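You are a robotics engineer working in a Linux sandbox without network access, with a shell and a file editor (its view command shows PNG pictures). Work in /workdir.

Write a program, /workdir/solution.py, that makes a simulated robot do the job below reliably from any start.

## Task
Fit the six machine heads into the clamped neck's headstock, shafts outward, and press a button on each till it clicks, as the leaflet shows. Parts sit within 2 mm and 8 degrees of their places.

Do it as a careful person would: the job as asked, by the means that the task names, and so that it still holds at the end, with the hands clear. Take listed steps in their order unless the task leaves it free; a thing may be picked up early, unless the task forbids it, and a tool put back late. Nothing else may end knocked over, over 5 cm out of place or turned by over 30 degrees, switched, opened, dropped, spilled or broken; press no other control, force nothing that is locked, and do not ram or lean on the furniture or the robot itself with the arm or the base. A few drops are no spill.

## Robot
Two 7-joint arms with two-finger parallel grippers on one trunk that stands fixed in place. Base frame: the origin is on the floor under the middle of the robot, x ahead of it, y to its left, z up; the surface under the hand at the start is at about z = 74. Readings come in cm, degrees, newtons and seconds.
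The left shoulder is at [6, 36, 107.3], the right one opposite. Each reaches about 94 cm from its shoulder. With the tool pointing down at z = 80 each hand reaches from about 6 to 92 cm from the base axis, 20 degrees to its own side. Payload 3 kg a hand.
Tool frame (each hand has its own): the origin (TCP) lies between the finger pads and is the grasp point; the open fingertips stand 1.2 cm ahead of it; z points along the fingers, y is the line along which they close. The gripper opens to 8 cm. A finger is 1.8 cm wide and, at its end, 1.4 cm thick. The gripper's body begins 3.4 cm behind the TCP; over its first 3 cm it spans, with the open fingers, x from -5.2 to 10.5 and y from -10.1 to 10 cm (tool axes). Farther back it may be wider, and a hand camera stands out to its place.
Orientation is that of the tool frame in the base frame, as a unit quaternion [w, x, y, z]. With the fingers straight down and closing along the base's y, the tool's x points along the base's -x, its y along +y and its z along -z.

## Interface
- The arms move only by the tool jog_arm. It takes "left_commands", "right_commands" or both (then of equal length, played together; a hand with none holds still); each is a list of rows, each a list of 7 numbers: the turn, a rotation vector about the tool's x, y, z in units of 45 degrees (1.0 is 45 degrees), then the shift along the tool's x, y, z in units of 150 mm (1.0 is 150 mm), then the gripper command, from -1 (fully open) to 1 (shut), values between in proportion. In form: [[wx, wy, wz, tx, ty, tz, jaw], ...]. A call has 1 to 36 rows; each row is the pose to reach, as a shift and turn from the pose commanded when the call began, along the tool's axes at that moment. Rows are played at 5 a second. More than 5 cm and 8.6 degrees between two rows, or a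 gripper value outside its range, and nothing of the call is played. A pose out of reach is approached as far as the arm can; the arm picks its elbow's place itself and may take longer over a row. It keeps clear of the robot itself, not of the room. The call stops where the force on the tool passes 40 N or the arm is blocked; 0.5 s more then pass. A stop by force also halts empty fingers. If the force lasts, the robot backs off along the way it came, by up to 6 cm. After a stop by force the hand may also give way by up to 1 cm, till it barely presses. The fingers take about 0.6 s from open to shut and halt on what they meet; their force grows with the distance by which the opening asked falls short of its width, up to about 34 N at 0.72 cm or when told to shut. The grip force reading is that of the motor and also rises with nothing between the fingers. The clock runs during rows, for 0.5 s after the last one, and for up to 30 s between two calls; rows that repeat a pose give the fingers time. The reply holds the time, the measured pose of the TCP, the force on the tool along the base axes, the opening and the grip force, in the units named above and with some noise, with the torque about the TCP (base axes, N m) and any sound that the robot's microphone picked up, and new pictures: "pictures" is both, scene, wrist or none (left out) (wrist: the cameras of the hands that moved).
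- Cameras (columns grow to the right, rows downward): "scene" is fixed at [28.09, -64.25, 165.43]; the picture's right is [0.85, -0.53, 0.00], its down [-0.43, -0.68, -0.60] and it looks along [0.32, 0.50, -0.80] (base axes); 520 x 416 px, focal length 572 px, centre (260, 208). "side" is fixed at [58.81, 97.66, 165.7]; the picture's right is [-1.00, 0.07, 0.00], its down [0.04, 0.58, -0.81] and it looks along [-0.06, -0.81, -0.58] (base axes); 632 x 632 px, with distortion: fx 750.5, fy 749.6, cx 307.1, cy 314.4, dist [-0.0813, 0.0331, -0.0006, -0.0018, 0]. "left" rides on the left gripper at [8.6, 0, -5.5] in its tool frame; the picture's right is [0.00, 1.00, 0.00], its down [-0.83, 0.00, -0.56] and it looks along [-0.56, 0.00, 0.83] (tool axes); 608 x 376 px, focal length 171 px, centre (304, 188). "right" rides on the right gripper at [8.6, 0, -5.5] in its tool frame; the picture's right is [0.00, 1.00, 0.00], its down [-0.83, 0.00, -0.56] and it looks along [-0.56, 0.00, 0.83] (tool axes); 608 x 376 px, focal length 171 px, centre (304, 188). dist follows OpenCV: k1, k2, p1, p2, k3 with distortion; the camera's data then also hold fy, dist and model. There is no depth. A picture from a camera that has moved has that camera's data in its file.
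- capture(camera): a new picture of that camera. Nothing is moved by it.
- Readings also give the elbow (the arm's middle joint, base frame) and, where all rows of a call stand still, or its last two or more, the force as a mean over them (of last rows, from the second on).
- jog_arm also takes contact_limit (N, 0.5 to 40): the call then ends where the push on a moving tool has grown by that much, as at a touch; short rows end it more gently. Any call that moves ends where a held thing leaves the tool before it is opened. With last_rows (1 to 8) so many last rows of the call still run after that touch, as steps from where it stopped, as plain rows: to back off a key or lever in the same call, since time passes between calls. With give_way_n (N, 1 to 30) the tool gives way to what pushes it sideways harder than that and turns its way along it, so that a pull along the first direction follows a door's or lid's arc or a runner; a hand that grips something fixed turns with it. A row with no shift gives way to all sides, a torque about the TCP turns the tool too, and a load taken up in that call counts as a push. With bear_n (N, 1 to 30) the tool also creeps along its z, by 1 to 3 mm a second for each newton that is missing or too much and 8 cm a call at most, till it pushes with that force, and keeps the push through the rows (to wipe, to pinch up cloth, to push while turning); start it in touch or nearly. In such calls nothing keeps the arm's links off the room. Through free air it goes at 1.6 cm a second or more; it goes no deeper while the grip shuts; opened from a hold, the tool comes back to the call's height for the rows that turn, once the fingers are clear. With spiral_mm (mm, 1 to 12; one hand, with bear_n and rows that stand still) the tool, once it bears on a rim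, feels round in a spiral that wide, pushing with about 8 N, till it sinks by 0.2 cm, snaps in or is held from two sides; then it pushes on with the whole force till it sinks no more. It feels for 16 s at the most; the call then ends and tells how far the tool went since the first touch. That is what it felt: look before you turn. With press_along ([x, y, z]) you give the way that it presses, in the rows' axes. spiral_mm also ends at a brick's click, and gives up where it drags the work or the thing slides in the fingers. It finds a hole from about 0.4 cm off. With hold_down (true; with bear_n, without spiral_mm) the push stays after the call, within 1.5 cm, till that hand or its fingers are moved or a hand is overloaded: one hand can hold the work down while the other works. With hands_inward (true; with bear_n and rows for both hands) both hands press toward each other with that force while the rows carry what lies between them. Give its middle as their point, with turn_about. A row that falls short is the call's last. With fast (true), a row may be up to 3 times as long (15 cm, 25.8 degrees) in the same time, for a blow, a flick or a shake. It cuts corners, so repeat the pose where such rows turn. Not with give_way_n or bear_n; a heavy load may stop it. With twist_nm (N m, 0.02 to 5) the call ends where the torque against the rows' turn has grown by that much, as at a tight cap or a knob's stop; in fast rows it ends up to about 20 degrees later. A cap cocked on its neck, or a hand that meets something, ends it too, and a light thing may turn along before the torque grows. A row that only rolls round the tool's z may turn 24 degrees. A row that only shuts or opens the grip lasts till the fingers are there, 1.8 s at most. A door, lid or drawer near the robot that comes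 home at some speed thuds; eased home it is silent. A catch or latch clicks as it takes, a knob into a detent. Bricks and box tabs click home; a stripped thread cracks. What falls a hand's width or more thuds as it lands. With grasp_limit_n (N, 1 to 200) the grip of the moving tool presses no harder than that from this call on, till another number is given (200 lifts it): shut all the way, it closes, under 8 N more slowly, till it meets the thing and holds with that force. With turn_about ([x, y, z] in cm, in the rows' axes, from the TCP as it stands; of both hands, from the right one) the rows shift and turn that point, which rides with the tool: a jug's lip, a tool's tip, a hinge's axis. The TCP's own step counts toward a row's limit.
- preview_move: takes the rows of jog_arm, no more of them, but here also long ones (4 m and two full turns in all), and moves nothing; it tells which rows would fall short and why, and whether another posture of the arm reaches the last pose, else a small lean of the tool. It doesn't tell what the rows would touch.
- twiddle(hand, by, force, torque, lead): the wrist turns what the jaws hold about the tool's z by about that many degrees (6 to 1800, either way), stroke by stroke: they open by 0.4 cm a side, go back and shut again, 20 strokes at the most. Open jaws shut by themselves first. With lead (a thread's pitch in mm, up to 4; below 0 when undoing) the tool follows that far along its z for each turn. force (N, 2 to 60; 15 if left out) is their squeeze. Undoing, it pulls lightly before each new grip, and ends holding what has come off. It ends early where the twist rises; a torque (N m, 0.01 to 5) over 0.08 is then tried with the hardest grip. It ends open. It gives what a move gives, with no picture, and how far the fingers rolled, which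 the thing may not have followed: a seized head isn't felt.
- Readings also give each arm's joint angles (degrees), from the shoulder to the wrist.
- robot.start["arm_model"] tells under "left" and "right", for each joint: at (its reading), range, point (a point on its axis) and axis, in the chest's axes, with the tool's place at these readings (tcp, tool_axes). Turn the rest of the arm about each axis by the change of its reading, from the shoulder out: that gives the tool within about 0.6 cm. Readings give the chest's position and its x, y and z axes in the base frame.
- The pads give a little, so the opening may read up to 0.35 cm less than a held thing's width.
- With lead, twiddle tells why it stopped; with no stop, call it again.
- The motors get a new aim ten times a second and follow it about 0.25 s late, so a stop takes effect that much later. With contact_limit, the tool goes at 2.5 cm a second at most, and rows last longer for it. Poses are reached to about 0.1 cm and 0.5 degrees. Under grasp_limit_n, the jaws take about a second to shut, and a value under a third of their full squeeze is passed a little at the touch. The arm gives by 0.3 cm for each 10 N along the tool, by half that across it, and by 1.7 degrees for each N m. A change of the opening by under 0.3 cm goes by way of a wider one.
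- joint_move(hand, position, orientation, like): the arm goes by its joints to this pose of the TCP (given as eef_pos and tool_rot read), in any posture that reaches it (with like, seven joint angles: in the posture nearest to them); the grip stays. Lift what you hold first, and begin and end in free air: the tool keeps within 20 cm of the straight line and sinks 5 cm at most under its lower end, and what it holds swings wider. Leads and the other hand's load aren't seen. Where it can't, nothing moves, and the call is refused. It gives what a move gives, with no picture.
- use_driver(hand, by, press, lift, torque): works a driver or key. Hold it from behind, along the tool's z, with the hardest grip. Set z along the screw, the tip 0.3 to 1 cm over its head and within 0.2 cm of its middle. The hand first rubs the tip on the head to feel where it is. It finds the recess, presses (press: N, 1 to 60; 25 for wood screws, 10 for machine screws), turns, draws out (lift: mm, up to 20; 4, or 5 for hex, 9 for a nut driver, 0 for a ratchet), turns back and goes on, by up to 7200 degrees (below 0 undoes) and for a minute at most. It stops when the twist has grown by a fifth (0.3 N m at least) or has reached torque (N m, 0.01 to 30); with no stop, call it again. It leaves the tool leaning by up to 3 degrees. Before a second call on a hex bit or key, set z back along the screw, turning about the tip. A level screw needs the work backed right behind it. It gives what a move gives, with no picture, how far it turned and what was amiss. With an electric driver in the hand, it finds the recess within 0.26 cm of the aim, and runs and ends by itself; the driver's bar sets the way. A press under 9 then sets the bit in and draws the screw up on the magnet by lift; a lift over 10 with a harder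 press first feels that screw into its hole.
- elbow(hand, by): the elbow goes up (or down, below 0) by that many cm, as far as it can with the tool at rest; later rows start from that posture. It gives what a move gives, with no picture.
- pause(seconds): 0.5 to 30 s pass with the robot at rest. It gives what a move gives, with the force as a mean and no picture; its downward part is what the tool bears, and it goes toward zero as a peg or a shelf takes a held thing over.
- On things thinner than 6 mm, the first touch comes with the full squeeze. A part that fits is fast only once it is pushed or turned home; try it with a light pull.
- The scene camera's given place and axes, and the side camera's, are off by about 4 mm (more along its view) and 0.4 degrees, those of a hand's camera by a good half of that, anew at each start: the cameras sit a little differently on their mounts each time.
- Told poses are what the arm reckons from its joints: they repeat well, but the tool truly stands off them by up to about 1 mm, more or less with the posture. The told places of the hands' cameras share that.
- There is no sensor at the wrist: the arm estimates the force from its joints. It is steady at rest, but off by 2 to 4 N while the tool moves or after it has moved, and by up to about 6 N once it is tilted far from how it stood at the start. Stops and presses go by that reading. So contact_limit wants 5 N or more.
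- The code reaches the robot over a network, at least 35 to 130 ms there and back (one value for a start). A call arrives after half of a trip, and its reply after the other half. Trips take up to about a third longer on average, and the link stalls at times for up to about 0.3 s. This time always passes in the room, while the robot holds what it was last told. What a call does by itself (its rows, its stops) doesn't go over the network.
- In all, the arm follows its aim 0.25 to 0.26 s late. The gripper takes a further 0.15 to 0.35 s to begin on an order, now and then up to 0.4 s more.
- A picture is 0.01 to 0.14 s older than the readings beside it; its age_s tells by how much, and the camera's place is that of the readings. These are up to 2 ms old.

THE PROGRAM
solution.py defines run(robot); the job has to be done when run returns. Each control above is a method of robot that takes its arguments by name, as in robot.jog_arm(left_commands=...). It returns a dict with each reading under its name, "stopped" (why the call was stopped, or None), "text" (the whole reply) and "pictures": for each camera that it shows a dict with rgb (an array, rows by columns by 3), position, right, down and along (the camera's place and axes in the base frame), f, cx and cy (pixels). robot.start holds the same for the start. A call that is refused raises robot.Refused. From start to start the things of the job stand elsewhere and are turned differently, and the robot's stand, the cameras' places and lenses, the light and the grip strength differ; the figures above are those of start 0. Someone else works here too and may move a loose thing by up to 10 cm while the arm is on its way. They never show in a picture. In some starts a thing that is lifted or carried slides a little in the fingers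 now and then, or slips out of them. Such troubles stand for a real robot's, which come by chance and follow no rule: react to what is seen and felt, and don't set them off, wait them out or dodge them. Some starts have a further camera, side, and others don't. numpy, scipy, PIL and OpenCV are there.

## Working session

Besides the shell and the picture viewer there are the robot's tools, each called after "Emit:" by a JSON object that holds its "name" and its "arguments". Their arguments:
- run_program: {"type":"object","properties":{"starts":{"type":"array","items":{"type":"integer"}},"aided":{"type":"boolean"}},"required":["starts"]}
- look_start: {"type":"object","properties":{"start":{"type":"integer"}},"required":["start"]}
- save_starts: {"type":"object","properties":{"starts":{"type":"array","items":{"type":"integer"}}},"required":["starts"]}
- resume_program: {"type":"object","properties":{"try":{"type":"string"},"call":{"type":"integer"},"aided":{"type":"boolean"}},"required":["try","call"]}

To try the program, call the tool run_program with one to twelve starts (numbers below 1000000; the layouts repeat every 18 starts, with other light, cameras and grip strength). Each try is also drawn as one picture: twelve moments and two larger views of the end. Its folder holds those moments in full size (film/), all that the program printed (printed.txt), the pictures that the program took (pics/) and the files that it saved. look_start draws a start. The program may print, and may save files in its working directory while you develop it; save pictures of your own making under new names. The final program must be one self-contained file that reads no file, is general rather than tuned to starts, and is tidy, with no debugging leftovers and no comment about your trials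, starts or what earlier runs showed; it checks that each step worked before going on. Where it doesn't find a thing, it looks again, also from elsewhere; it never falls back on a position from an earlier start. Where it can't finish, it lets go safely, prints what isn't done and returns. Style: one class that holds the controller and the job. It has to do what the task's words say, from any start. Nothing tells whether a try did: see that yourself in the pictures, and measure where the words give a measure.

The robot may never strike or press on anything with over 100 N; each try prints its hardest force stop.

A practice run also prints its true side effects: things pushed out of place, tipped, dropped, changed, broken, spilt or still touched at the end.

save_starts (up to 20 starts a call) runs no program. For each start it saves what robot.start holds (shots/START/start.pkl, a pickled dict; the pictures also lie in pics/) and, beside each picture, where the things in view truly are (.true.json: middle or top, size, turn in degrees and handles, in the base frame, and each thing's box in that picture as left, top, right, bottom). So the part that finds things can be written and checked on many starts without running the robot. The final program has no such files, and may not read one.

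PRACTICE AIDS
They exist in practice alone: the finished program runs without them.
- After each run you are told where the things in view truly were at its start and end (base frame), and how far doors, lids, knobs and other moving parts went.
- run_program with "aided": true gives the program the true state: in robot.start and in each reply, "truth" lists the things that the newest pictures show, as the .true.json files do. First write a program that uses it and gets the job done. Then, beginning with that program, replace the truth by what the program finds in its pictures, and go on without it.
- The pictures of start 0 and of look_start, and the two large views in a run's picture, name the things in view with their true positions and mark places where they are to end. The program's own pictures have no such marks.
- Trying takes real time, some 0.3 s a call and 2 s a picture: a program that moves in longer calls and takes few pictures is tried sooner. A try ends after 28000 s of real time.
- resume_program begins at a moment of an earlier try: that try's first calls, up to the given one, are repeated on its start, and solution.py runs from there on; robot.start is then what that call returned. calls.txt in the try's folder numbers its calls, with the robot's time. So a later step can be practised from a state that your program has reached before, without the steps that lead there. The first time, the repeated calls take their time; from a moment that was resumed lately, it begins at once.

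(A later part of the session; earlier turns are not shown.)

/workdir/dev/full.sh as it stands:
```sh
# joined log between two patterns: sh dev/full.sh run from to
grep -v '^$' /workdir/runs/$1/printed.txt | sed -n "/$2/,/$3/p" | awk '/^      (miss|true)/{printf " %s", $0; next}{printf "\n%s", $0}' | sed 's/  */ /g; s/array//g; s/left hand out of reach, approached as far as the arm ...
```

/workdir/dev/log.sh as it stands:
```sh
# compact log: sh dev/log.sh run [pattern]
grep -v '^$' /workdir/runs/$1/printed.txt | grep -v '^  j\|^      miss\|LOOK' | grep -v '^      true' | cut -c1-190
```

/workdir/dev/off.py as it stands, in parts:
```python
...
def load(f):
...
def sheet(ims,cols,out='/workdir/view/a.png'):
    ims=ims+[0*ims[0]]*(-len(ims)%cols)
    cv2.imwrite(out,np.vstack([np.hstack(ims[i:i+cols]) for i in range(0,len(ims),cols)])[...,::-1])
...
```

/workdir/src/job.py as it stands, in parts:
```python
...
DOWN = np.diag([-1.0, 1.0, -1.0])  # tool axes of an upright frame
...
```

Emit:
{"name": "run_program", "arguments": {"starts": [1,3], "aided": true}}

```text
start 1: the program ran to its end; ended at 2219 s after 1133 calls; force stops 0; side effects: none; picture: runs/020_start1/film.png
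truly, at the start (base frame, cm): machine head middle [49.6, 30.6, 76.6], turned -106.0 degrees; machine head middle [48.1, 25.6, 76.6], turned -106.0 degrees; machine head middle [46.7, 20.6, 76.6], turned -106.0 degrees; machine head middle [56.1, 28.7, 76.6], turned -106.0 degrees; machine head middle [54.6, 23.7, 76.6], turned -106.0 degrees; machine head middle [53.2, 18.7, 76.6], turned -106.0 degrees; tuning button middle [66.4, 30.3, 76.3], turned -100.0 degrees; tuning button middle [65.6, 25.2, 76.3], turned -100.0 degrees; tuning button middle [64.7, 20.1, 76.3], turned -100.0 degrees; tuning button middle [71.6, 29.5, 76.3], turned -100.0 degrees; tuning button middle [70.7, 24.3, 76.3], turned -100.0 degrees; tuning button middle [69.8, 19.2, 76.3], turned -100.0 degrees; leaflet middle [93.1, -6.7, 87.3], turned -84.0 degrees; drilled walnut block middle [51.5, 24.6, 75.6], turned -106.0 degrees
truly, at the end (base frame, cm): machine head middle [68.9, 7.0, 79.6], turned -89.0 degrees; machine head middle [68.9, -1.0, 79.6], turned -90.0 degrees; machine head middle [68.9, 3.0, 79.6], turned -90.0 degrees; machine head middle [62.5, 7.0, 79.6], turned 91.0 degrees; machine head middle [62.5, -1.0, 79.6], turned 90.0 degrees; machine head middle [62.5, 3.0, 79.6], turned 91.0 degrees; tuning button middle [71.4, -1.0, 80.9], turned 90.0 degrees; tuning button middle [61.0, 13.5, 74.4], turned -104.0 degrees; tuning button middle [50.6, 26.0, 78.3], turned -16.0 degrees; tuning button middle [51.5, 23.0, 77.6], turned 137.0 degrees; tuning button middle [71.4, 3.0, 80.9], turned 90.0 degrees; tuning button middle [71.4, 7.0, 80.9], turned 91.0 degrees; drilled walnut block middle [51.5, 24.6, 75.6], turned -106.0 degrees; grooved walnut block middle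 [68.2, 24.8, 74.9], turned -99.0 degrees

start 3: the program ran to its end; ended at 1584 s after 922 calls; force stops 0; side effects: none; picture: runs/020_start3/film.png
truly, at the start (base frame, cm): machine head middle [42.3, 17.3, 76.6], turned -65.0 degrees; machine head middle [44.5, 12.6, 76.6], turned -65.0 degrees; machine head middle [46.7, 7.9, 76.6], turned -65.0 degrees; machine head middle [48.4, 20.2, 76.6], turned -65.0 degrees; machine head middle [50.7, 15.5, 76.6], turned -65.0 degrees; machine head middle [52.9, 10.8, 76.6], turned -65.0 degrees; tuning button middle [64.4, 20.4, 76.3], turned -105.0 degrees; tuning button middle [63.1, 15.4, 76.3], turned -105.0 degrees; tuning button middle [61.8, 10.3, 76.3], turned -105.0 degrees; tuning button middle [69.4, 19.1, 76.3], turned -105.0 degrees; tuning button middle [68.1, 14.0, 76.3], turned -105.0 degrees; tuning button middle [66.8, 9.0, 76.3], turned -105.0 degrees; drilled walnut block middle [47.7, 14.1, 75.6], turned -65.0 degrees; grooved walnut block middle [65.6, 14.7, 74.9], turned -105.0 degrees
truly, at the end (base frame, cm): machine head middle [68.9, -11.0, 79.6], turned -90.0 degrees; machine head middle [68.9, -7.0, 79.6], turned -89.0 degrees; machine head middle [62.5, -7.0, 79.6], turned 90.0 degrees; machine head middle [68.9, -3.0, 79.6], turned -90.0 degrees; machine head middle [62.5, -11.0, 79.6], turned 90.0 degrees; machine head middle [62.5, -3.0, 79.6], turned 90.0 degrees; tuning button middle [51.9, 24.1, 74.4], turned -18.0 degrees; tuning button middle [71.4, -11.0, 80.9], turned 90.0 degrees; tuning button middle [58.7, -2.0, 74.4], turned 104.0 degrees; tuning button middle [71.4, -7.0, 80.9], turned 91.0 degrees; tuning button middle [70.3, 6.6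, 75.1], turned 20.0 degrees; tuning button middle [71.4, -3.0, 80.9], turned 90.0 degrees; drilled walnut block middle [47.7, 14.0, 75.6], turned -65.0 degrees; grooved walnut block middle [65.6, 14.7, 74.9], turned -105.0 degrees
```

```bash
cd /workdir; cat > dev/rec.sh <<'E'
sh /workdir/dev/log.sh $1 | sed -n '/STEP fit_button/,$p' | grep -v 'FIT \|FLIP\|SHAFT [fn]\|SURVEY' | sed 's/  */ /g' | cut -c1-${2:-170}
E
sh dev/rec.sh 020_start1 | head -90
```

```text
STEP fit_button far hole 1 call 144
 FITT close_look<fetch 0.71 [ 0.02 -0.05 0. 0. 0. -2.13] [-100.9 0. 0. ] | est-true [-0.04 -0.03 0.06] yaw 89 tilt 90 span 2.2
DROP at [-2. 5.2 8. ] row 14 of 25
far hole 1: forced drop
SIGHT [2. 5.2] [[-4.8, 10.5, -5.5], [-3.6, 7.5, -5.2], [23.1, -32.5, -3.1]]
EXAMINE button [-3.64 7.49 -5.24] call 158
 TRUE STRAY [-5. 10.5 -5.9] -103.0 90 [-6.3 -5.5]
far hole 1: a button lies where the hand cannot get at it
 FITT close_look<fetch 0.69 [ 0.08 -0.09 0. 0. 0. -0.84] [-99.6 0. 0. ] | est-true [-0.07 0.04 0.06] yaw -90 tilt 90 span 2.2
STEP fit_button far hole 2 call 199
 FITT close_look<fetch 0.69 [ 0.05 -0.09 0. 0. 0. -0.55] [-99.3 0. 0. ] | est-true [0.01 0.05 0.06] yaw -87 tilt 90 span 2.2
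DROP at [-1.9 0. 8. ] row 19 of 25
far hole 2: forced drop
SIGHT [2.1 0.1] [[-4.8, 10.5, -5.6], [-2.3, 1.9, 1.6], [22.2, -31.0, -1.9]]
EXAMINE button [-2.31 1.86 1.61] call 213
 TRUE STRAY [-5. 10.5 -5.9] -103.0 90 [-6.3 -5.5]
 TRUE STRAY [-2.3 1.9 1. ] -12.0 90 [-0.1 2.1]
 SEIZED [-97. 0. -0.] 2.17
 FITT close_look<fetch 0.28 [-0.72 1.29 0. 0. 0. -8.35] [-96. 0. 0.] | est-true [-0.58 1.05 -0.64] yaw 10 tilt 90 span 2.2
far hole 2: the button is no longer where it was
SIGHT [ 0 22] [[-14.6, 22.8, -1.2], [-4.7, 10.6, -5.4], [-3.5, 7.6, -5.0], [4.2, 16.2, -3.1], [5.2, 21.3, -3.5], [6.1, 26.4, -3.5], [23.3, -32.7, -2.7]]
SIGHT [-10 22] [[-14.9, 22.9, -1.6], [-4.7, 10.5, -5.5], [-3.6, 7.6, -5.0], [4.5, 16.2, -3.4], [5.0, 21.3, -3.1], [6.1, 26.3, -3.4], [22.3, -31.3, -2.6]]
SIGHT [10 18] [[-4.8, 10.5, -5.3], [-3.6, 7.5, -5.0], [4.2, 16.1, -3.0], [5.1, 21.3, -3.3], [6.0, 26.4, -3.5], [22.8, -31.5, -2.0]]
SIGHT [ 0 34] [[-14.5, 22.9, -0.9], [-4.7, 10.5, -5.5], [-3.5, 7.5, -5.1], [4.3, 16.2, -3.3], [5.3, 21.3, -3.5], [6.1, 26.4, -3.5], [15.7, 10.2, -3.8]]
SIGHT [-12 6] [[-14.9, 23.0, -1.8], [-4.8, 10.6, -5.6], [-3.5, 7.6, -5.5], [4.2, 16.2, -3.3], [4.5, 21.1, -3.0], [6.3, 26.6, -3.8], [23.0, -32.0, -3.1]]
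 FITT close_look<fetch 0.68 [ 0.06 -0.12 0. 0. 0. -1.14] [-100. 0. 0.] | est-true [-0.07 0.04 0.06] yaw -89 tilt 90 span 2.2
STEP fit_button far hole 3 call 288
 FITT close_look<fetch 0.72 [ 0.08 -0.07 0. 0. 0. -1.03] [-99.8 0. 0. ] | est-true [ 0.02 -0. 0.06] yaw -89 tilt 90 span 2.2
DROP at [-2. 8.7 8. ] row 18 of 27
far hole 3: forced drop
SIGHT [2. 8.7] [[-4.0, 10.5, -5.7], [-3.7, 7.5, -5.1], [22.4, -31.5, -2.4]]
EXAMINE button [-3.65 7.48 -5.08] call 302
 TRUE STRAY [-5. 10.5 -5.9] -103.0 90 [-6.3 -5.5]
 TRUE STRAY [-14.9 23. -2. ] -16.0 90 [-3.1 -0.9]
 TRUE STRAY [-2.1 10.8 -5.2] -54.0 90 [-6.3 -4.1]
far hole 3: a button lies where the hand cannot get at it
 FITT close_look<fetch 0.72 [0.11 0.02 0. 0. 0. 0.1 ] [-98.7 0. 0. ] | est-true [-0.05 0.08 0.06] yaw -88 tilt 90 span 2.2
STEP fit_button near hole 1 call 342
SIGHT [ 0 22] [[-14.7, 22.8, -1.3], [-3.9, 10.6, -5.0], [-4.7, 12.0, 2.2], [-3.5, 7.6, -5.0], [-0.7, 8.7, -4.5], [22.5, -31.7, -2.7]]
SIGHT [-10 22] [[-14.9, 22.9, -1.5], [-7.0, 12.1, 2.3], [-3.7, 7.6, -5.0], [20.9, -29.2, -1.6]]
SIGHT [10 18] [[-3.9, 10.6, -5.1], [-4.0, 11.1, 2.2], [-3.5, 7.5, -5.1], [3.7, 7.4, -5.3], [16.7, 9.1, -5.8], [21.6, -32.6, -5.2], [23.4, -32.7, -2.6]]
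SIGHT [ 0 34] [[-14.7, 22.7, -1.2], [-4.6, 10.5, -5.5], [-3.4, 7.7, -4.9], [-1.9, 12.3, -1.9], [16.3, 9.5, -4.6], [20.0, 9.9, 1.0], [35.1, 9.8, -6.7]]
SIGHT [-12 6] [[-15.0, 23.0, -1.8], [-3.9, 10.7, -5.3], [23.0, -31.9, -3.0]]
SIGHT [4. 0.] [[22.5, -31.3, -2.0]]
EXAMINE button [ 22.46 -31.29 -2.05] call 366
SIGHT [3 0 9] [[-4.0, 10.5, -5.0], [-4.5, 5.3, 3.1], [2.9, -23.2, 2.9], [19.3, -27.6, -0.4], [28.7, -34.2, 2.2]]
EXAMINE button [-4.46 5.33 3.13] call 376
EXAMINE button [-4.03 10.5 -5.02] call 382
 TRUE STRAY [-5. 10.5 -5.9] -103.0 90 [-6.3 -5.5]
 TRUE STRAY [-14.9 23. -2. ] -16.0 90 [-3.1 -0.9]
 TRUE STRAY [-2.1 10.8 -5.2] -54.0 90 [-6.3 -4.1]
near hole 1: a button lies where the hand cannot get at it
SIGHT [ 0 22] [[-14.7, 22.8, -1.3], [-3.9, 10.6, -5.2], [-4.7, 12.1, 2.3], [-3.6, 7.5, -5.0], [21.1, -28.5, -0.6]]
SIGHT [-10 22] [[-14.9, 22.9, -1.7], [-3.8, 10.6, -5.4], [-6.9, 12.1, 2.2], [-3.5, 7.6, -5.1], [24.8, -35.1, -5.0]]
SIGHT [10 18] [[-3.9, 10.6, -5.3], [-4.0, 11.1, 2.1], [-3.5, 7.5, -5.1], [3.7, 7.5, -5.2], [23.3, -32.5, -2.6]]
SIGHT [ 0 34] [[-14.5, 22.9, -0.8], [-2.9, 10.6, -4.5], [-4.5, 14.1, 1.5], [-3.5, 7.6, -5.0], [15.4, 10.3, -3.5], [23.1, 14.6, 2.9]]
SIGHT [-12 6] [[-15.0, 23.0, -1.9], [-3.9, 10.7, -5.3], [-7.5, 8.4, 2.1]]
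SIGHT [4. 0.] [[-4.9, 10.4, -4.8], [-4.1, 7.0, 2.1], [22.6, -31.5, -2.4]]
EXAMINE button [-4.11 7.01 2.07] call 413
EXAMINE button [-4.9 10.39 -4.79] call 419
 TRUE STRAY [-5. 10.5 -5.9] -103.0 90 [-6.3 -5.5]
 TRUE STRAY [-14.9 23. -2. ] -16.0 90 [-3.1 -0.9]
 TRUE STRAY [-2.1 10.8 -5.2] -54.0 90 [-6.3 -4.1]
near hole 1: a button lies where the hand cannot get at it
SIGHT [ 0 22] [[-14.7, 22.8, -1.5], [-3.9, 10.7, -4.9], [-4.7, 12.1, 2.3], [-3.6, 7.6, -4.9], [3.6, 7.6, -4.8]]
SIGHT [-10 22] [[-14.9, 22.9, -1.7], [-3.9, 10.6, -5.4], [-7.0, 12.1, 2.2], [-3.7, 7.7, -4.8], [20.9, -29.2, -1.5]]
SIGHT [10 18] [[-4.8, 10.7, -5.1], [-4.0, 11.2, 2.3], [-3.6, 7.6, -4.9], [3.6, 7.6, -4.8], [22.5, -31.2, -2.0]]
SIGHT [ 0 34] [[-14.5, 22.9, -0.8], [-4.7, 10.4, -5.6], [-4.6, 15.0, 2.4], [-3.5, 7.7, -4.9], [15.7, 10.1, -3.9], [21.3, -32.3, -5.1], [22.2, 15.1, 3.6]]
SIGHT [-12 6] [[-14.9, 23.0, -1.8], [-3.9, 10.7, -5.3], [-7.5, 8.4, 2.1], [-3.5, 7.6, -5.4], [20.4, -29.3, -1.3]]
SIGHT [4. 0.] [[-4.9, 10.3, -4.6], [-4.1, 7.0, 2.2], [13.6, 8.5, -2.3], [21.7, -30.1, -0.8]]
EXAMINE button [-4.1 6.97 2.16] call 450
EXAMINE button [-4.91 10.31 -4.62] call 456
 TRUE STRAY [-5. 10.5 -5.9] -103.0 90 [-6.3 -5.5]
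 TRUE STRAY [-14.9 23. -2. ] -16.0 90 [-3.1 -0.9]
 TRUE STRAY [-2.1 10.8 -5.2] -54.0 90 [-6.3 -4.1]
near hole 1: a button lies where the hand cannot get at it
SIGHT [ 0 22] [[-14.7, 22.8, -1.5], [-4.8, 10.6, -5.4], [-4.7, 12.0, 2.1], [-3.6, 7.6, -5.1]]
SIGHT [-10 22] [[-14.9, 22.9, -1.6], [-7.1, 12.1, 2.3], [-3.8, 7.8, -4.7], [23.5, -33.2, -3.8]]
SIGHT [10 18] [[-3.9, 10.6, -5.3], [-4.0, 11.1, 2.1], [-3.6, 7.5, -5.1], [3.7, 7.4, -5.3], [23.5, -33.1, -3.0]]
SIGHT [ 0 34] [[-14.7, 22.8, -1.1], [-3.3, 11.5, -3.6], [-4.6, 14.8, 2.2], [-3.5, 7.5, -5.0], [15.8, 9.9, -4.0], [22.5, -35.2, -6.6], [24.6, -36.4, -4.5], [22.6, 14.9, 3.
SIGHT [-12 6] [[-15.0, 23.0, -1.8], [-3.9, 10.7, -5.4], [-7.5, 8.4, 2.1]]
SIGHT [4. 0.] [[-4.0, 10.6, -5.2], [-4.1, 7.0, 2.1], [22.4, -31.2, -2.0]]
EXAMINE button [-4.08 7.01 2.1 ] call 487
EXAMINE button [-3.95 10.63 -5.24] call 493
 TRUE STRAY [-5. 10.5 -5.9] -103.0 90 [-6.3 -5.5]
 TRUE STRAY [-14.9 23. -2. ] -16.0 90 [-3.1 -0.9]
 TRUE STRAY [-2.1 10.8 -5.2] -54.0 90 [-6.3 -4.1]
near hole 1: a button lies where the hand cannot get at it
SIGHT [ 0 22] [[-14.7, 22.8, -1.4], [-3.6, 7.6, -4.9], [22.3, -30.7, -1.7]]
SIGHT [-10 22] [[-14.9, 22.9, -1.6], [-3.9, 10.7, -5.2], [-7.0, 12.1, 2.2], [-3.6, 7.6, -5.1], [21.8, -30.4, -2.2]]
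```

```bash
cd /workdir && sed -i "s/'FIT \\\\|FLIP/' FIT \\\\|FLIP/" dev/rec.sh; for r in 020_start1 020_start3; do grep -v '^$' runs/$r/printed.txt | grep  -A1 --no-group-separator 'EXAMINE\|STRAYFIT' | grep 'EXAMINE\|STRAYFIT' | paste - - | sed 's/  */ /g' | cut -c1-170 | awk '{k=int($3*1)" "int($4)" "int($5); if(c[k]++<1)print}' | head -16; grep END runs/$r/printed.txt; done; sh dev/rec.sh 020_start3 130 | grep -v 'SIGHT\|STRAYFIT' | head -60
```

```text
EXAMINE button [-3.64 7.49 -5.24] call 158	 STRAYFIT True 0.46 [-4.2 8.25 -6.38] [-112. -64. -155.] | est-true [2.29 1.57 0.47] yaw 81 tilt 90 span 0.8
EXAMINE button [-2.31 1.86 1.61] call 213	 STRAYFIT True 0.66 [-3.36 2.03 1.16] [ -7. 3. -176.] | est-true [ 0.05 -0.01 0.06] yaw -85 tilt 90 span 2.2
EXAMINE button [ 22.46 -31.29 -2.05] call 366	 STRAYFIT False 0.28 [ 24.06 -30.81 -0.76] [-191. 1. 17.] | est-true [-22.31 22.53 -1.43] yaw -11 tilt 90 span 0.9
EXAMINE button [-4.46 5.33 3.13] call 376	 STRAYFIT False 0.26 [-2.5 5.35 2.59] [-175. -18. -142.] | est-true [ 9.09 -2.05 2.29] yaw 4 tilt 90 span 0.9
EXAMINE button [-4.03 10.5 -5.02] call 382	 STRAYFIT True 0.72 [-5.99 10.77 -5.81] [-12. 2. 94.] | est-true [0.05 0.03 0.01] yaw 1 tilt 90 span 0.8
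EXAMINE button [-4.11 7.01 2.07] call 413	 STRAYFIT False 0.27 [-3.82 6.49 3.25] [-249. 47. -67.] | est-true [-2.68 3.14 7.6 ] yaw 75 tilt 90 span 2.2
EXAMINE button [-4.9 10.39 -4.79] call 419	 STRAYFIT True 0.75 [-5.99 10.84 -5.92] [-14. -3. -98.] | est-true [ 0.03 0.07 -0.01] yaw -1 tilt 90 span 0.8
EXAMINE button [-4.1 6.97 2.16] call 450	 STRAYFIT False 0.26 [-3.88 6.49 3.25] [108. 48. -69.] | est-true [-2.79 3.06 7.59] yaw 72 tilt 90 span 2.2
EXAMINE button [-4.48 5.4 2.92] call 719	 STRAYFIT False 0.27 [-4.91 6.41 3.05] [ -77. -41. -105.] | est-true [ 4.47 -3.75 8.92] yaw 67 tilt 90 span 2.2
END [(1, 1), (1, 1), (1, 1), (1, 0), (1, 0), (1, 0)] t 2218.8 cpu 601
EXAMINE button [-13.47 31.21 -5.56] call 136	 STRAYFIT True 0.58 [-14.32 29.97 -5.57] [ 71. 2. 114.] | est-true [ 0.03 -0.04 0.27] yaw -1 tilt 90 span 0.8
EXAMINE button [-6.92 4.98 -5.81] call 200	 STRAYFIT True 0.82 [-8.15 4.68 -5.76] [13. 2. 90.] | est-true [-0. 0. 0.07] yaw -1 tilt 90 span 0.8
EXAMINE button [-3.67 7.43 -5.47] call 248	 STRAYFIT True 0.46 [-4.29 8.21 -6.37] [-115. -65. -153.] | est-true [-3.68 1.16 0.49] yaw 51 tilt 90 span 0.8
END [(1, 1), (1, 1), (1, 1), (1, 0), (1, 0), (1, 0)] t 1583.5 cpu 294
STEP fit_button far hole 1 call 122
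 FITT close_look<fetch 0.74 [-0.06 -0.16 0. 0. 0. 0.45] [-104.6 0. 0. ] | est-true [-0.05 0.03 0.07] yaw -90 tilt 90 span 2.2
DROP at [-1.3 27.3 5.7] row 3 of 26
far hole 1: forced drop
EXAMINE button [-13.47 31.21 -5.56] call 136
 TRUE STRAY [-14. 31. -5.9] -18.0 90 [-6.3 -5.5]
far hole 1: the fingers met something on their way down
 FITT close_look<fetch 0.68 [-0.05 -0.11 0. 0. 0. 0.65] [-104.4 0. 0. ] | est-true [0. 0.02 0.07] yaw -89 tilt 90 span 2.2
STEP fit_button far hole 2 call 186
 FITT close_look<fetch 0.68 [0.02 0.06 0. 0. 0. 0.05] [-105. 0. 0.] | est-true [-0.05 -0.02 0.07] yaw -89 tilt 90 span 2.2
DROP at [-2.2 2.3 7.9] row 18 of 26
far hole 2: forced drop
EXAMINE button [-6.92 4.98 -5.81] call 200
 TRUE STRAY [-14. 31. -5.9] -18.0 90 [-6.3 -5.5]
 TRUE STRAY [-7.1 4.9 -5.9] 104.0 90 [-6.3 -5.5]
far hole 2: a button lies where the hand cannot get at it
 FITT close_look<fetch 0.73 [-0.06 -0.1 0. 0. 0. 0.75] [-104.3 0. 0. ] | est-true [-0.02 0.07 0.07] yaw -86 tilt 90 span 2.2
STEP fit_button far hole 3 call 234
 FITT close_look<fetch 0.73 [-0. -0.09 0. 0. 0. -0.07] [-105.1 0. 0. ] | est-true [-0.05 0.02 0.07] yaw -88 tilt 90 span 2.2
DROP at [-1.9 5.3 8.1] row 19 of 26
far hole 3: forced drop
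EXAMINE button [-3.67 7.43 -5.47] call 248
 TRUE STRAY [-14. 31. -5.9] -18.0 90 [-6.3 -5.5]
 TRUE STRAY [-7.1 4.9 -5.9] 104.0 90 [-6.3 -5.5]
 TRUE STRAY [ 4.5 13.6 -5.2] 20.0 90 [-6.3 -4.1]
far hole 3: a button lies where the hand cannot get at it
 FITT close_look<fetch 0.74 [ 0.05 -0.04 0. 0. 0. 0.55] [-104.5 0. 0. ] | est-true [-0.05 -0. 0.07] yaw -88 tilt 90 span 2.2
STEP fit_button near hole 1 call 288
EXAMINE button [-6.95 4.95 -5.79] call 312
 TRUE STRAY [-14. 31. -5.9] -18.0 90 [-6.3 -5.5]
 TRUE STRAY [-7.1 4.9 -5.9] 104.0 90 [-6.3 -5.5]
 TRUE STRAY [ 4.5 13.6 -5.2] 20.0 90 [-6.3 -4.1]
near hole 1: a button lies where the hand cannot get at it
EXAMINE button [-3.66 7.41 -5.24] call 343
 TRUE STRAY [-14. 31. -5.9] -18.0 90 [-6.3 -5.5]
 TRUE STRAY [-7.1 4.9 -5.9] 104.0 90 [-6.3 -5.5]
 TRUE STRAY [ 4.5 13.6 -5.2] 20.0 90 [-6.3 -4.1]
near hole 1: a button lies where the hand cannot get at it
EXAMINE button [-3.62 7.41 -5.2 ] call 374
 TRUE STRAY [-14. 31. -5.9] -18.0 90 [-6.3 -5.5]
 TRUE STRAY [-7.1 4.9 -5.9] 104.0 90 [-6.3 -5.5]
 TRUE STRAY [ 4.5 13.6 -5.2] 20.0 90 [-6.3 -4.1]
near hole 1: a button lies where the hand cannot get at it
EXAMINE button [-6.94 4.95 -5.75] call 405
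 TRUE STRAY [-14. 31. -5.9] -18.0 90 [-6.3 -5.5]
 TRUE STRAY [-7.1 4.9 -5.9] 104.0 90 [-6.3 -5.5]
 TRUE STRAY [ 4.5 13.6 -5.2] 20.0 90 [-6.3 -4.1]
near hole 1: a button lies where the hand cannot get at it
EXAMINE button [-6.93 4.99 -5.89] call 436
 TRUE STRAY [-14. 31. -5.9] -18.0 90 [-6.3 -5.5]
 TRUE STRAY [-7.1 4.9 -5.9] 104.0 90 [-6.3 -5.5]
 TRUE STRAY [ 4.5 13.6 -5.2] 20.0 90 [-6.3 -4.1]
near hole 1: a button lies where the hand cannot get at it
EXAMINE button [-6.95 4.97 -5.88] call 467
 TRUE STRAY [-14. 31. -5.9] -18.0 90 [-6.3 -5.5]
 TRUE STRAY [-7.1 4.9 -5.9] 104.0 90 [-6.3 -5.5]
 TRUE STRAY [ 4.5 13.6 -5.2] 20.0 90 [-6.3 -4.1]
near hole 1: a button lies where the hand cannot get at it
 FITT close_look<fetch 0.17 [1.17 1.28 0. 0. 0. 4.59] [83.6 0. 0. ] | est-true [0.99 1.28 1.27] yaw -26 tilt 90 span 2.2
 FITT close_look<fetch 0.33 [0.83 0.99 0. 0. 0. 6.75] [25.8 0. 0. ] | est-true [0.67 0.79 1.27] yaw -84 tilt 90 span 2.2
```

```bash
cd /workdir && sh dev/full.sh 020_start3 'STRAYFIT' 'met something' 220 | head -9 | tail -7; cat > dev/t.py <<'E'
from off import *
import json
best=None
for s in range(18):
    st=pickle.load(open(f'/workdir/shots/{s}/start.pkl','rb'))
    if 'side' not in st['pictures']: continue
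    p=st['pictures']['side']
    w,x,y,z=st['left_tool_rot']; F=Rotation.from_quat([x,y,z,w]).as_matrix()@DOWN; P=np.array(st['left_eef_pos'])
    A=np.stack([p[k] for k in('right','down','along')],1); d=(np.array(p['position'])-P)@F
    print(s,d.round(0),P)
E
cd dev; python3 t.py
```

```text
 TRUE STRAY [-14. 31. -5.9] -18.0 90 [-6.3 -5.5]
 j143 t251 travel<seize n22 [52.04 24.36 84.3 ] [-109.7 7.2 -0. ] F [-0.1 -0.2 1.8] op 3.1 miss [0.01 0. 0.03]
 j144 t253 settle<pinch n8 [52.1 24.42 77.45] [-109.7 7.1 -0.1] F [0.3 3.2 1.2] op 3.14 miss [ 0.07 0.06 -0.02]
 j145 t254 pinch<seize n6 [52.02 24.36 77.34] [-109.7 7.2 -0. ] F [ 0.8 -0.5 0.7] op 3.1 stopped in row 2 (left hand): the force on the tool changed by as much as was asked; the commanded pose now lies on the row's line,
far hole 1: the fingers met something on their way down
 STRAYFIT True 0.82 [-8.15 4.68 -5.76] [13. 2. 90.] | est-true [-0. 0. 0.07] yaw -1 tilt 90 span 0.8
 TRUE STRAY [-14. 31. -5.9] -18.0 90 [-6.3 -5.5]
0 [11. 65. 49.] [ 48.26  32.72 116.67]
1 [  1. -20.  72.] [ 51.05  43.11 112.72]
2 [-22.  38.  17.] [ 50.    32.46 113.73]
3 [43.  3. 50.] [ 47.77  30.42 119.42]
4 [ -5. -40.  70.] [ 41.98  32.92 116.05]
5 [31.  2. 56.] [ 54.85  42.21 113.81]
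6 [-34.  41.   3.] [ 56.35  30.18 110.62]
7 [27. 27. 32.] [ 56.12  30.33 114.78]
8 [44. 19. 44.] [ 43.47  33.84 113.02]
9 [ 10. -28.  71.] [ 52.58  30.31 117.16]
10 [-48.  73.  16.] [ 45.93  30.98 113.28]
11 [-11.  46.   3.] [ 44.66  27.33 108.79]
12 [-28. -35.  70.] [ 50.11  27.47 113.69]
13 [49.  3. 51.] [ 42.12  29.59 113.83]
14 [20. 37. 29.] [ 48.41  28.6  115.57]
15 [-36.  31.  20.] [ 49.48  36.24 114.84]
16 [-42.  40.   7.] [ 57.88  32.53 113.24]
17 [-28. -19.  71.] [ 59.51  35.14 115.33]
```

```bash
cd /workdir && python3 - <<'E'
import cv2,numpy as np
ims=[cv2.resize(cv2.imread(f'runs/018_start0/pics/{n}_scene.png')[20:260,60:360],None,fx=2.2,fy=2.2,interpolation=cv2.INTER_CUBIC) for n in ('017','046')]
cv2.imwrite('view/a.png',np.hstack(ims))
E
```

```text
(no output)
```

View /workdir/view/a.png

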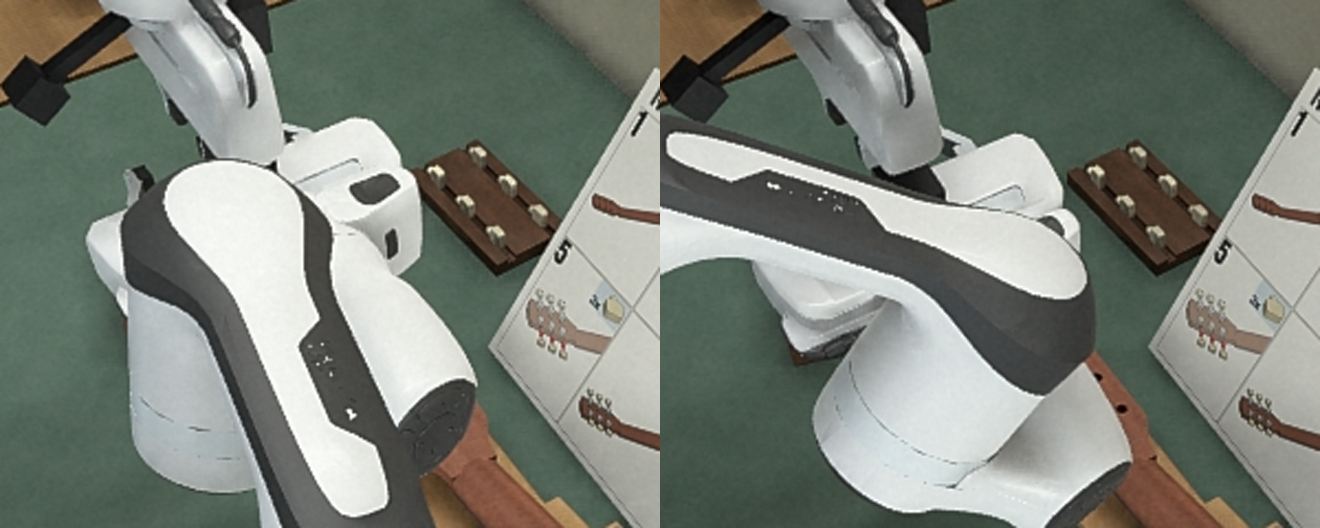

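```bash
cd /workdir && cat > dev/t.py <<'E'
from off import *
ims=[]
for s in (11,0):
    st=pickle.load(open(f'/workdir/shots/{s}/start.pkl','rb'))
    p=st['pictures']['side']
    w,x,y,z=st['left_tool_rot']; F=Rotation.from_quat([x,y,z,w]).as_matrix()@DOWN; P=np.array(st['left_eef_pos'])
    A=np.stack([p[k] for k in('right','down','along')],1)
    K=np.array([[p['f'],0,p['cx']-.5],[0,p.get('fy',p['f']),p['cy']-.5],[0,0,1]]); dist=np.array(p.get('dist',[0]*5),float)
    xs=np.arange(-14,10,1/28); zs=np.arange(20,-4,-1/28)
    G=np.stack(np.broadcast_arrays(xs[None],0.,zs[:,None]),-1)
    L=(P+G.reshape(-1,3)@F.T-p['position'])@A
    uv=cv2.projectPoints(L,np.zeros(3),np.zeros(3),K,dist)[0].reshape(len(zs),len(xs),2).astype(np.float32)
    im=cv2.remap(p['rgb'],uv[...,0],uv[...,1],cv2.INTER_CUBIC)
    for g in range(-14,10,2):
        for h in range(-4,21,2): cv2.circle(im,((g+14)*28,(20-h)*28),2,(255,255,0) if g and h else (255,0,0),-1)
    ims.append(im)
sheet(ims,2)
E
cd dev; python3 t.py
```

```text
(no output)
```

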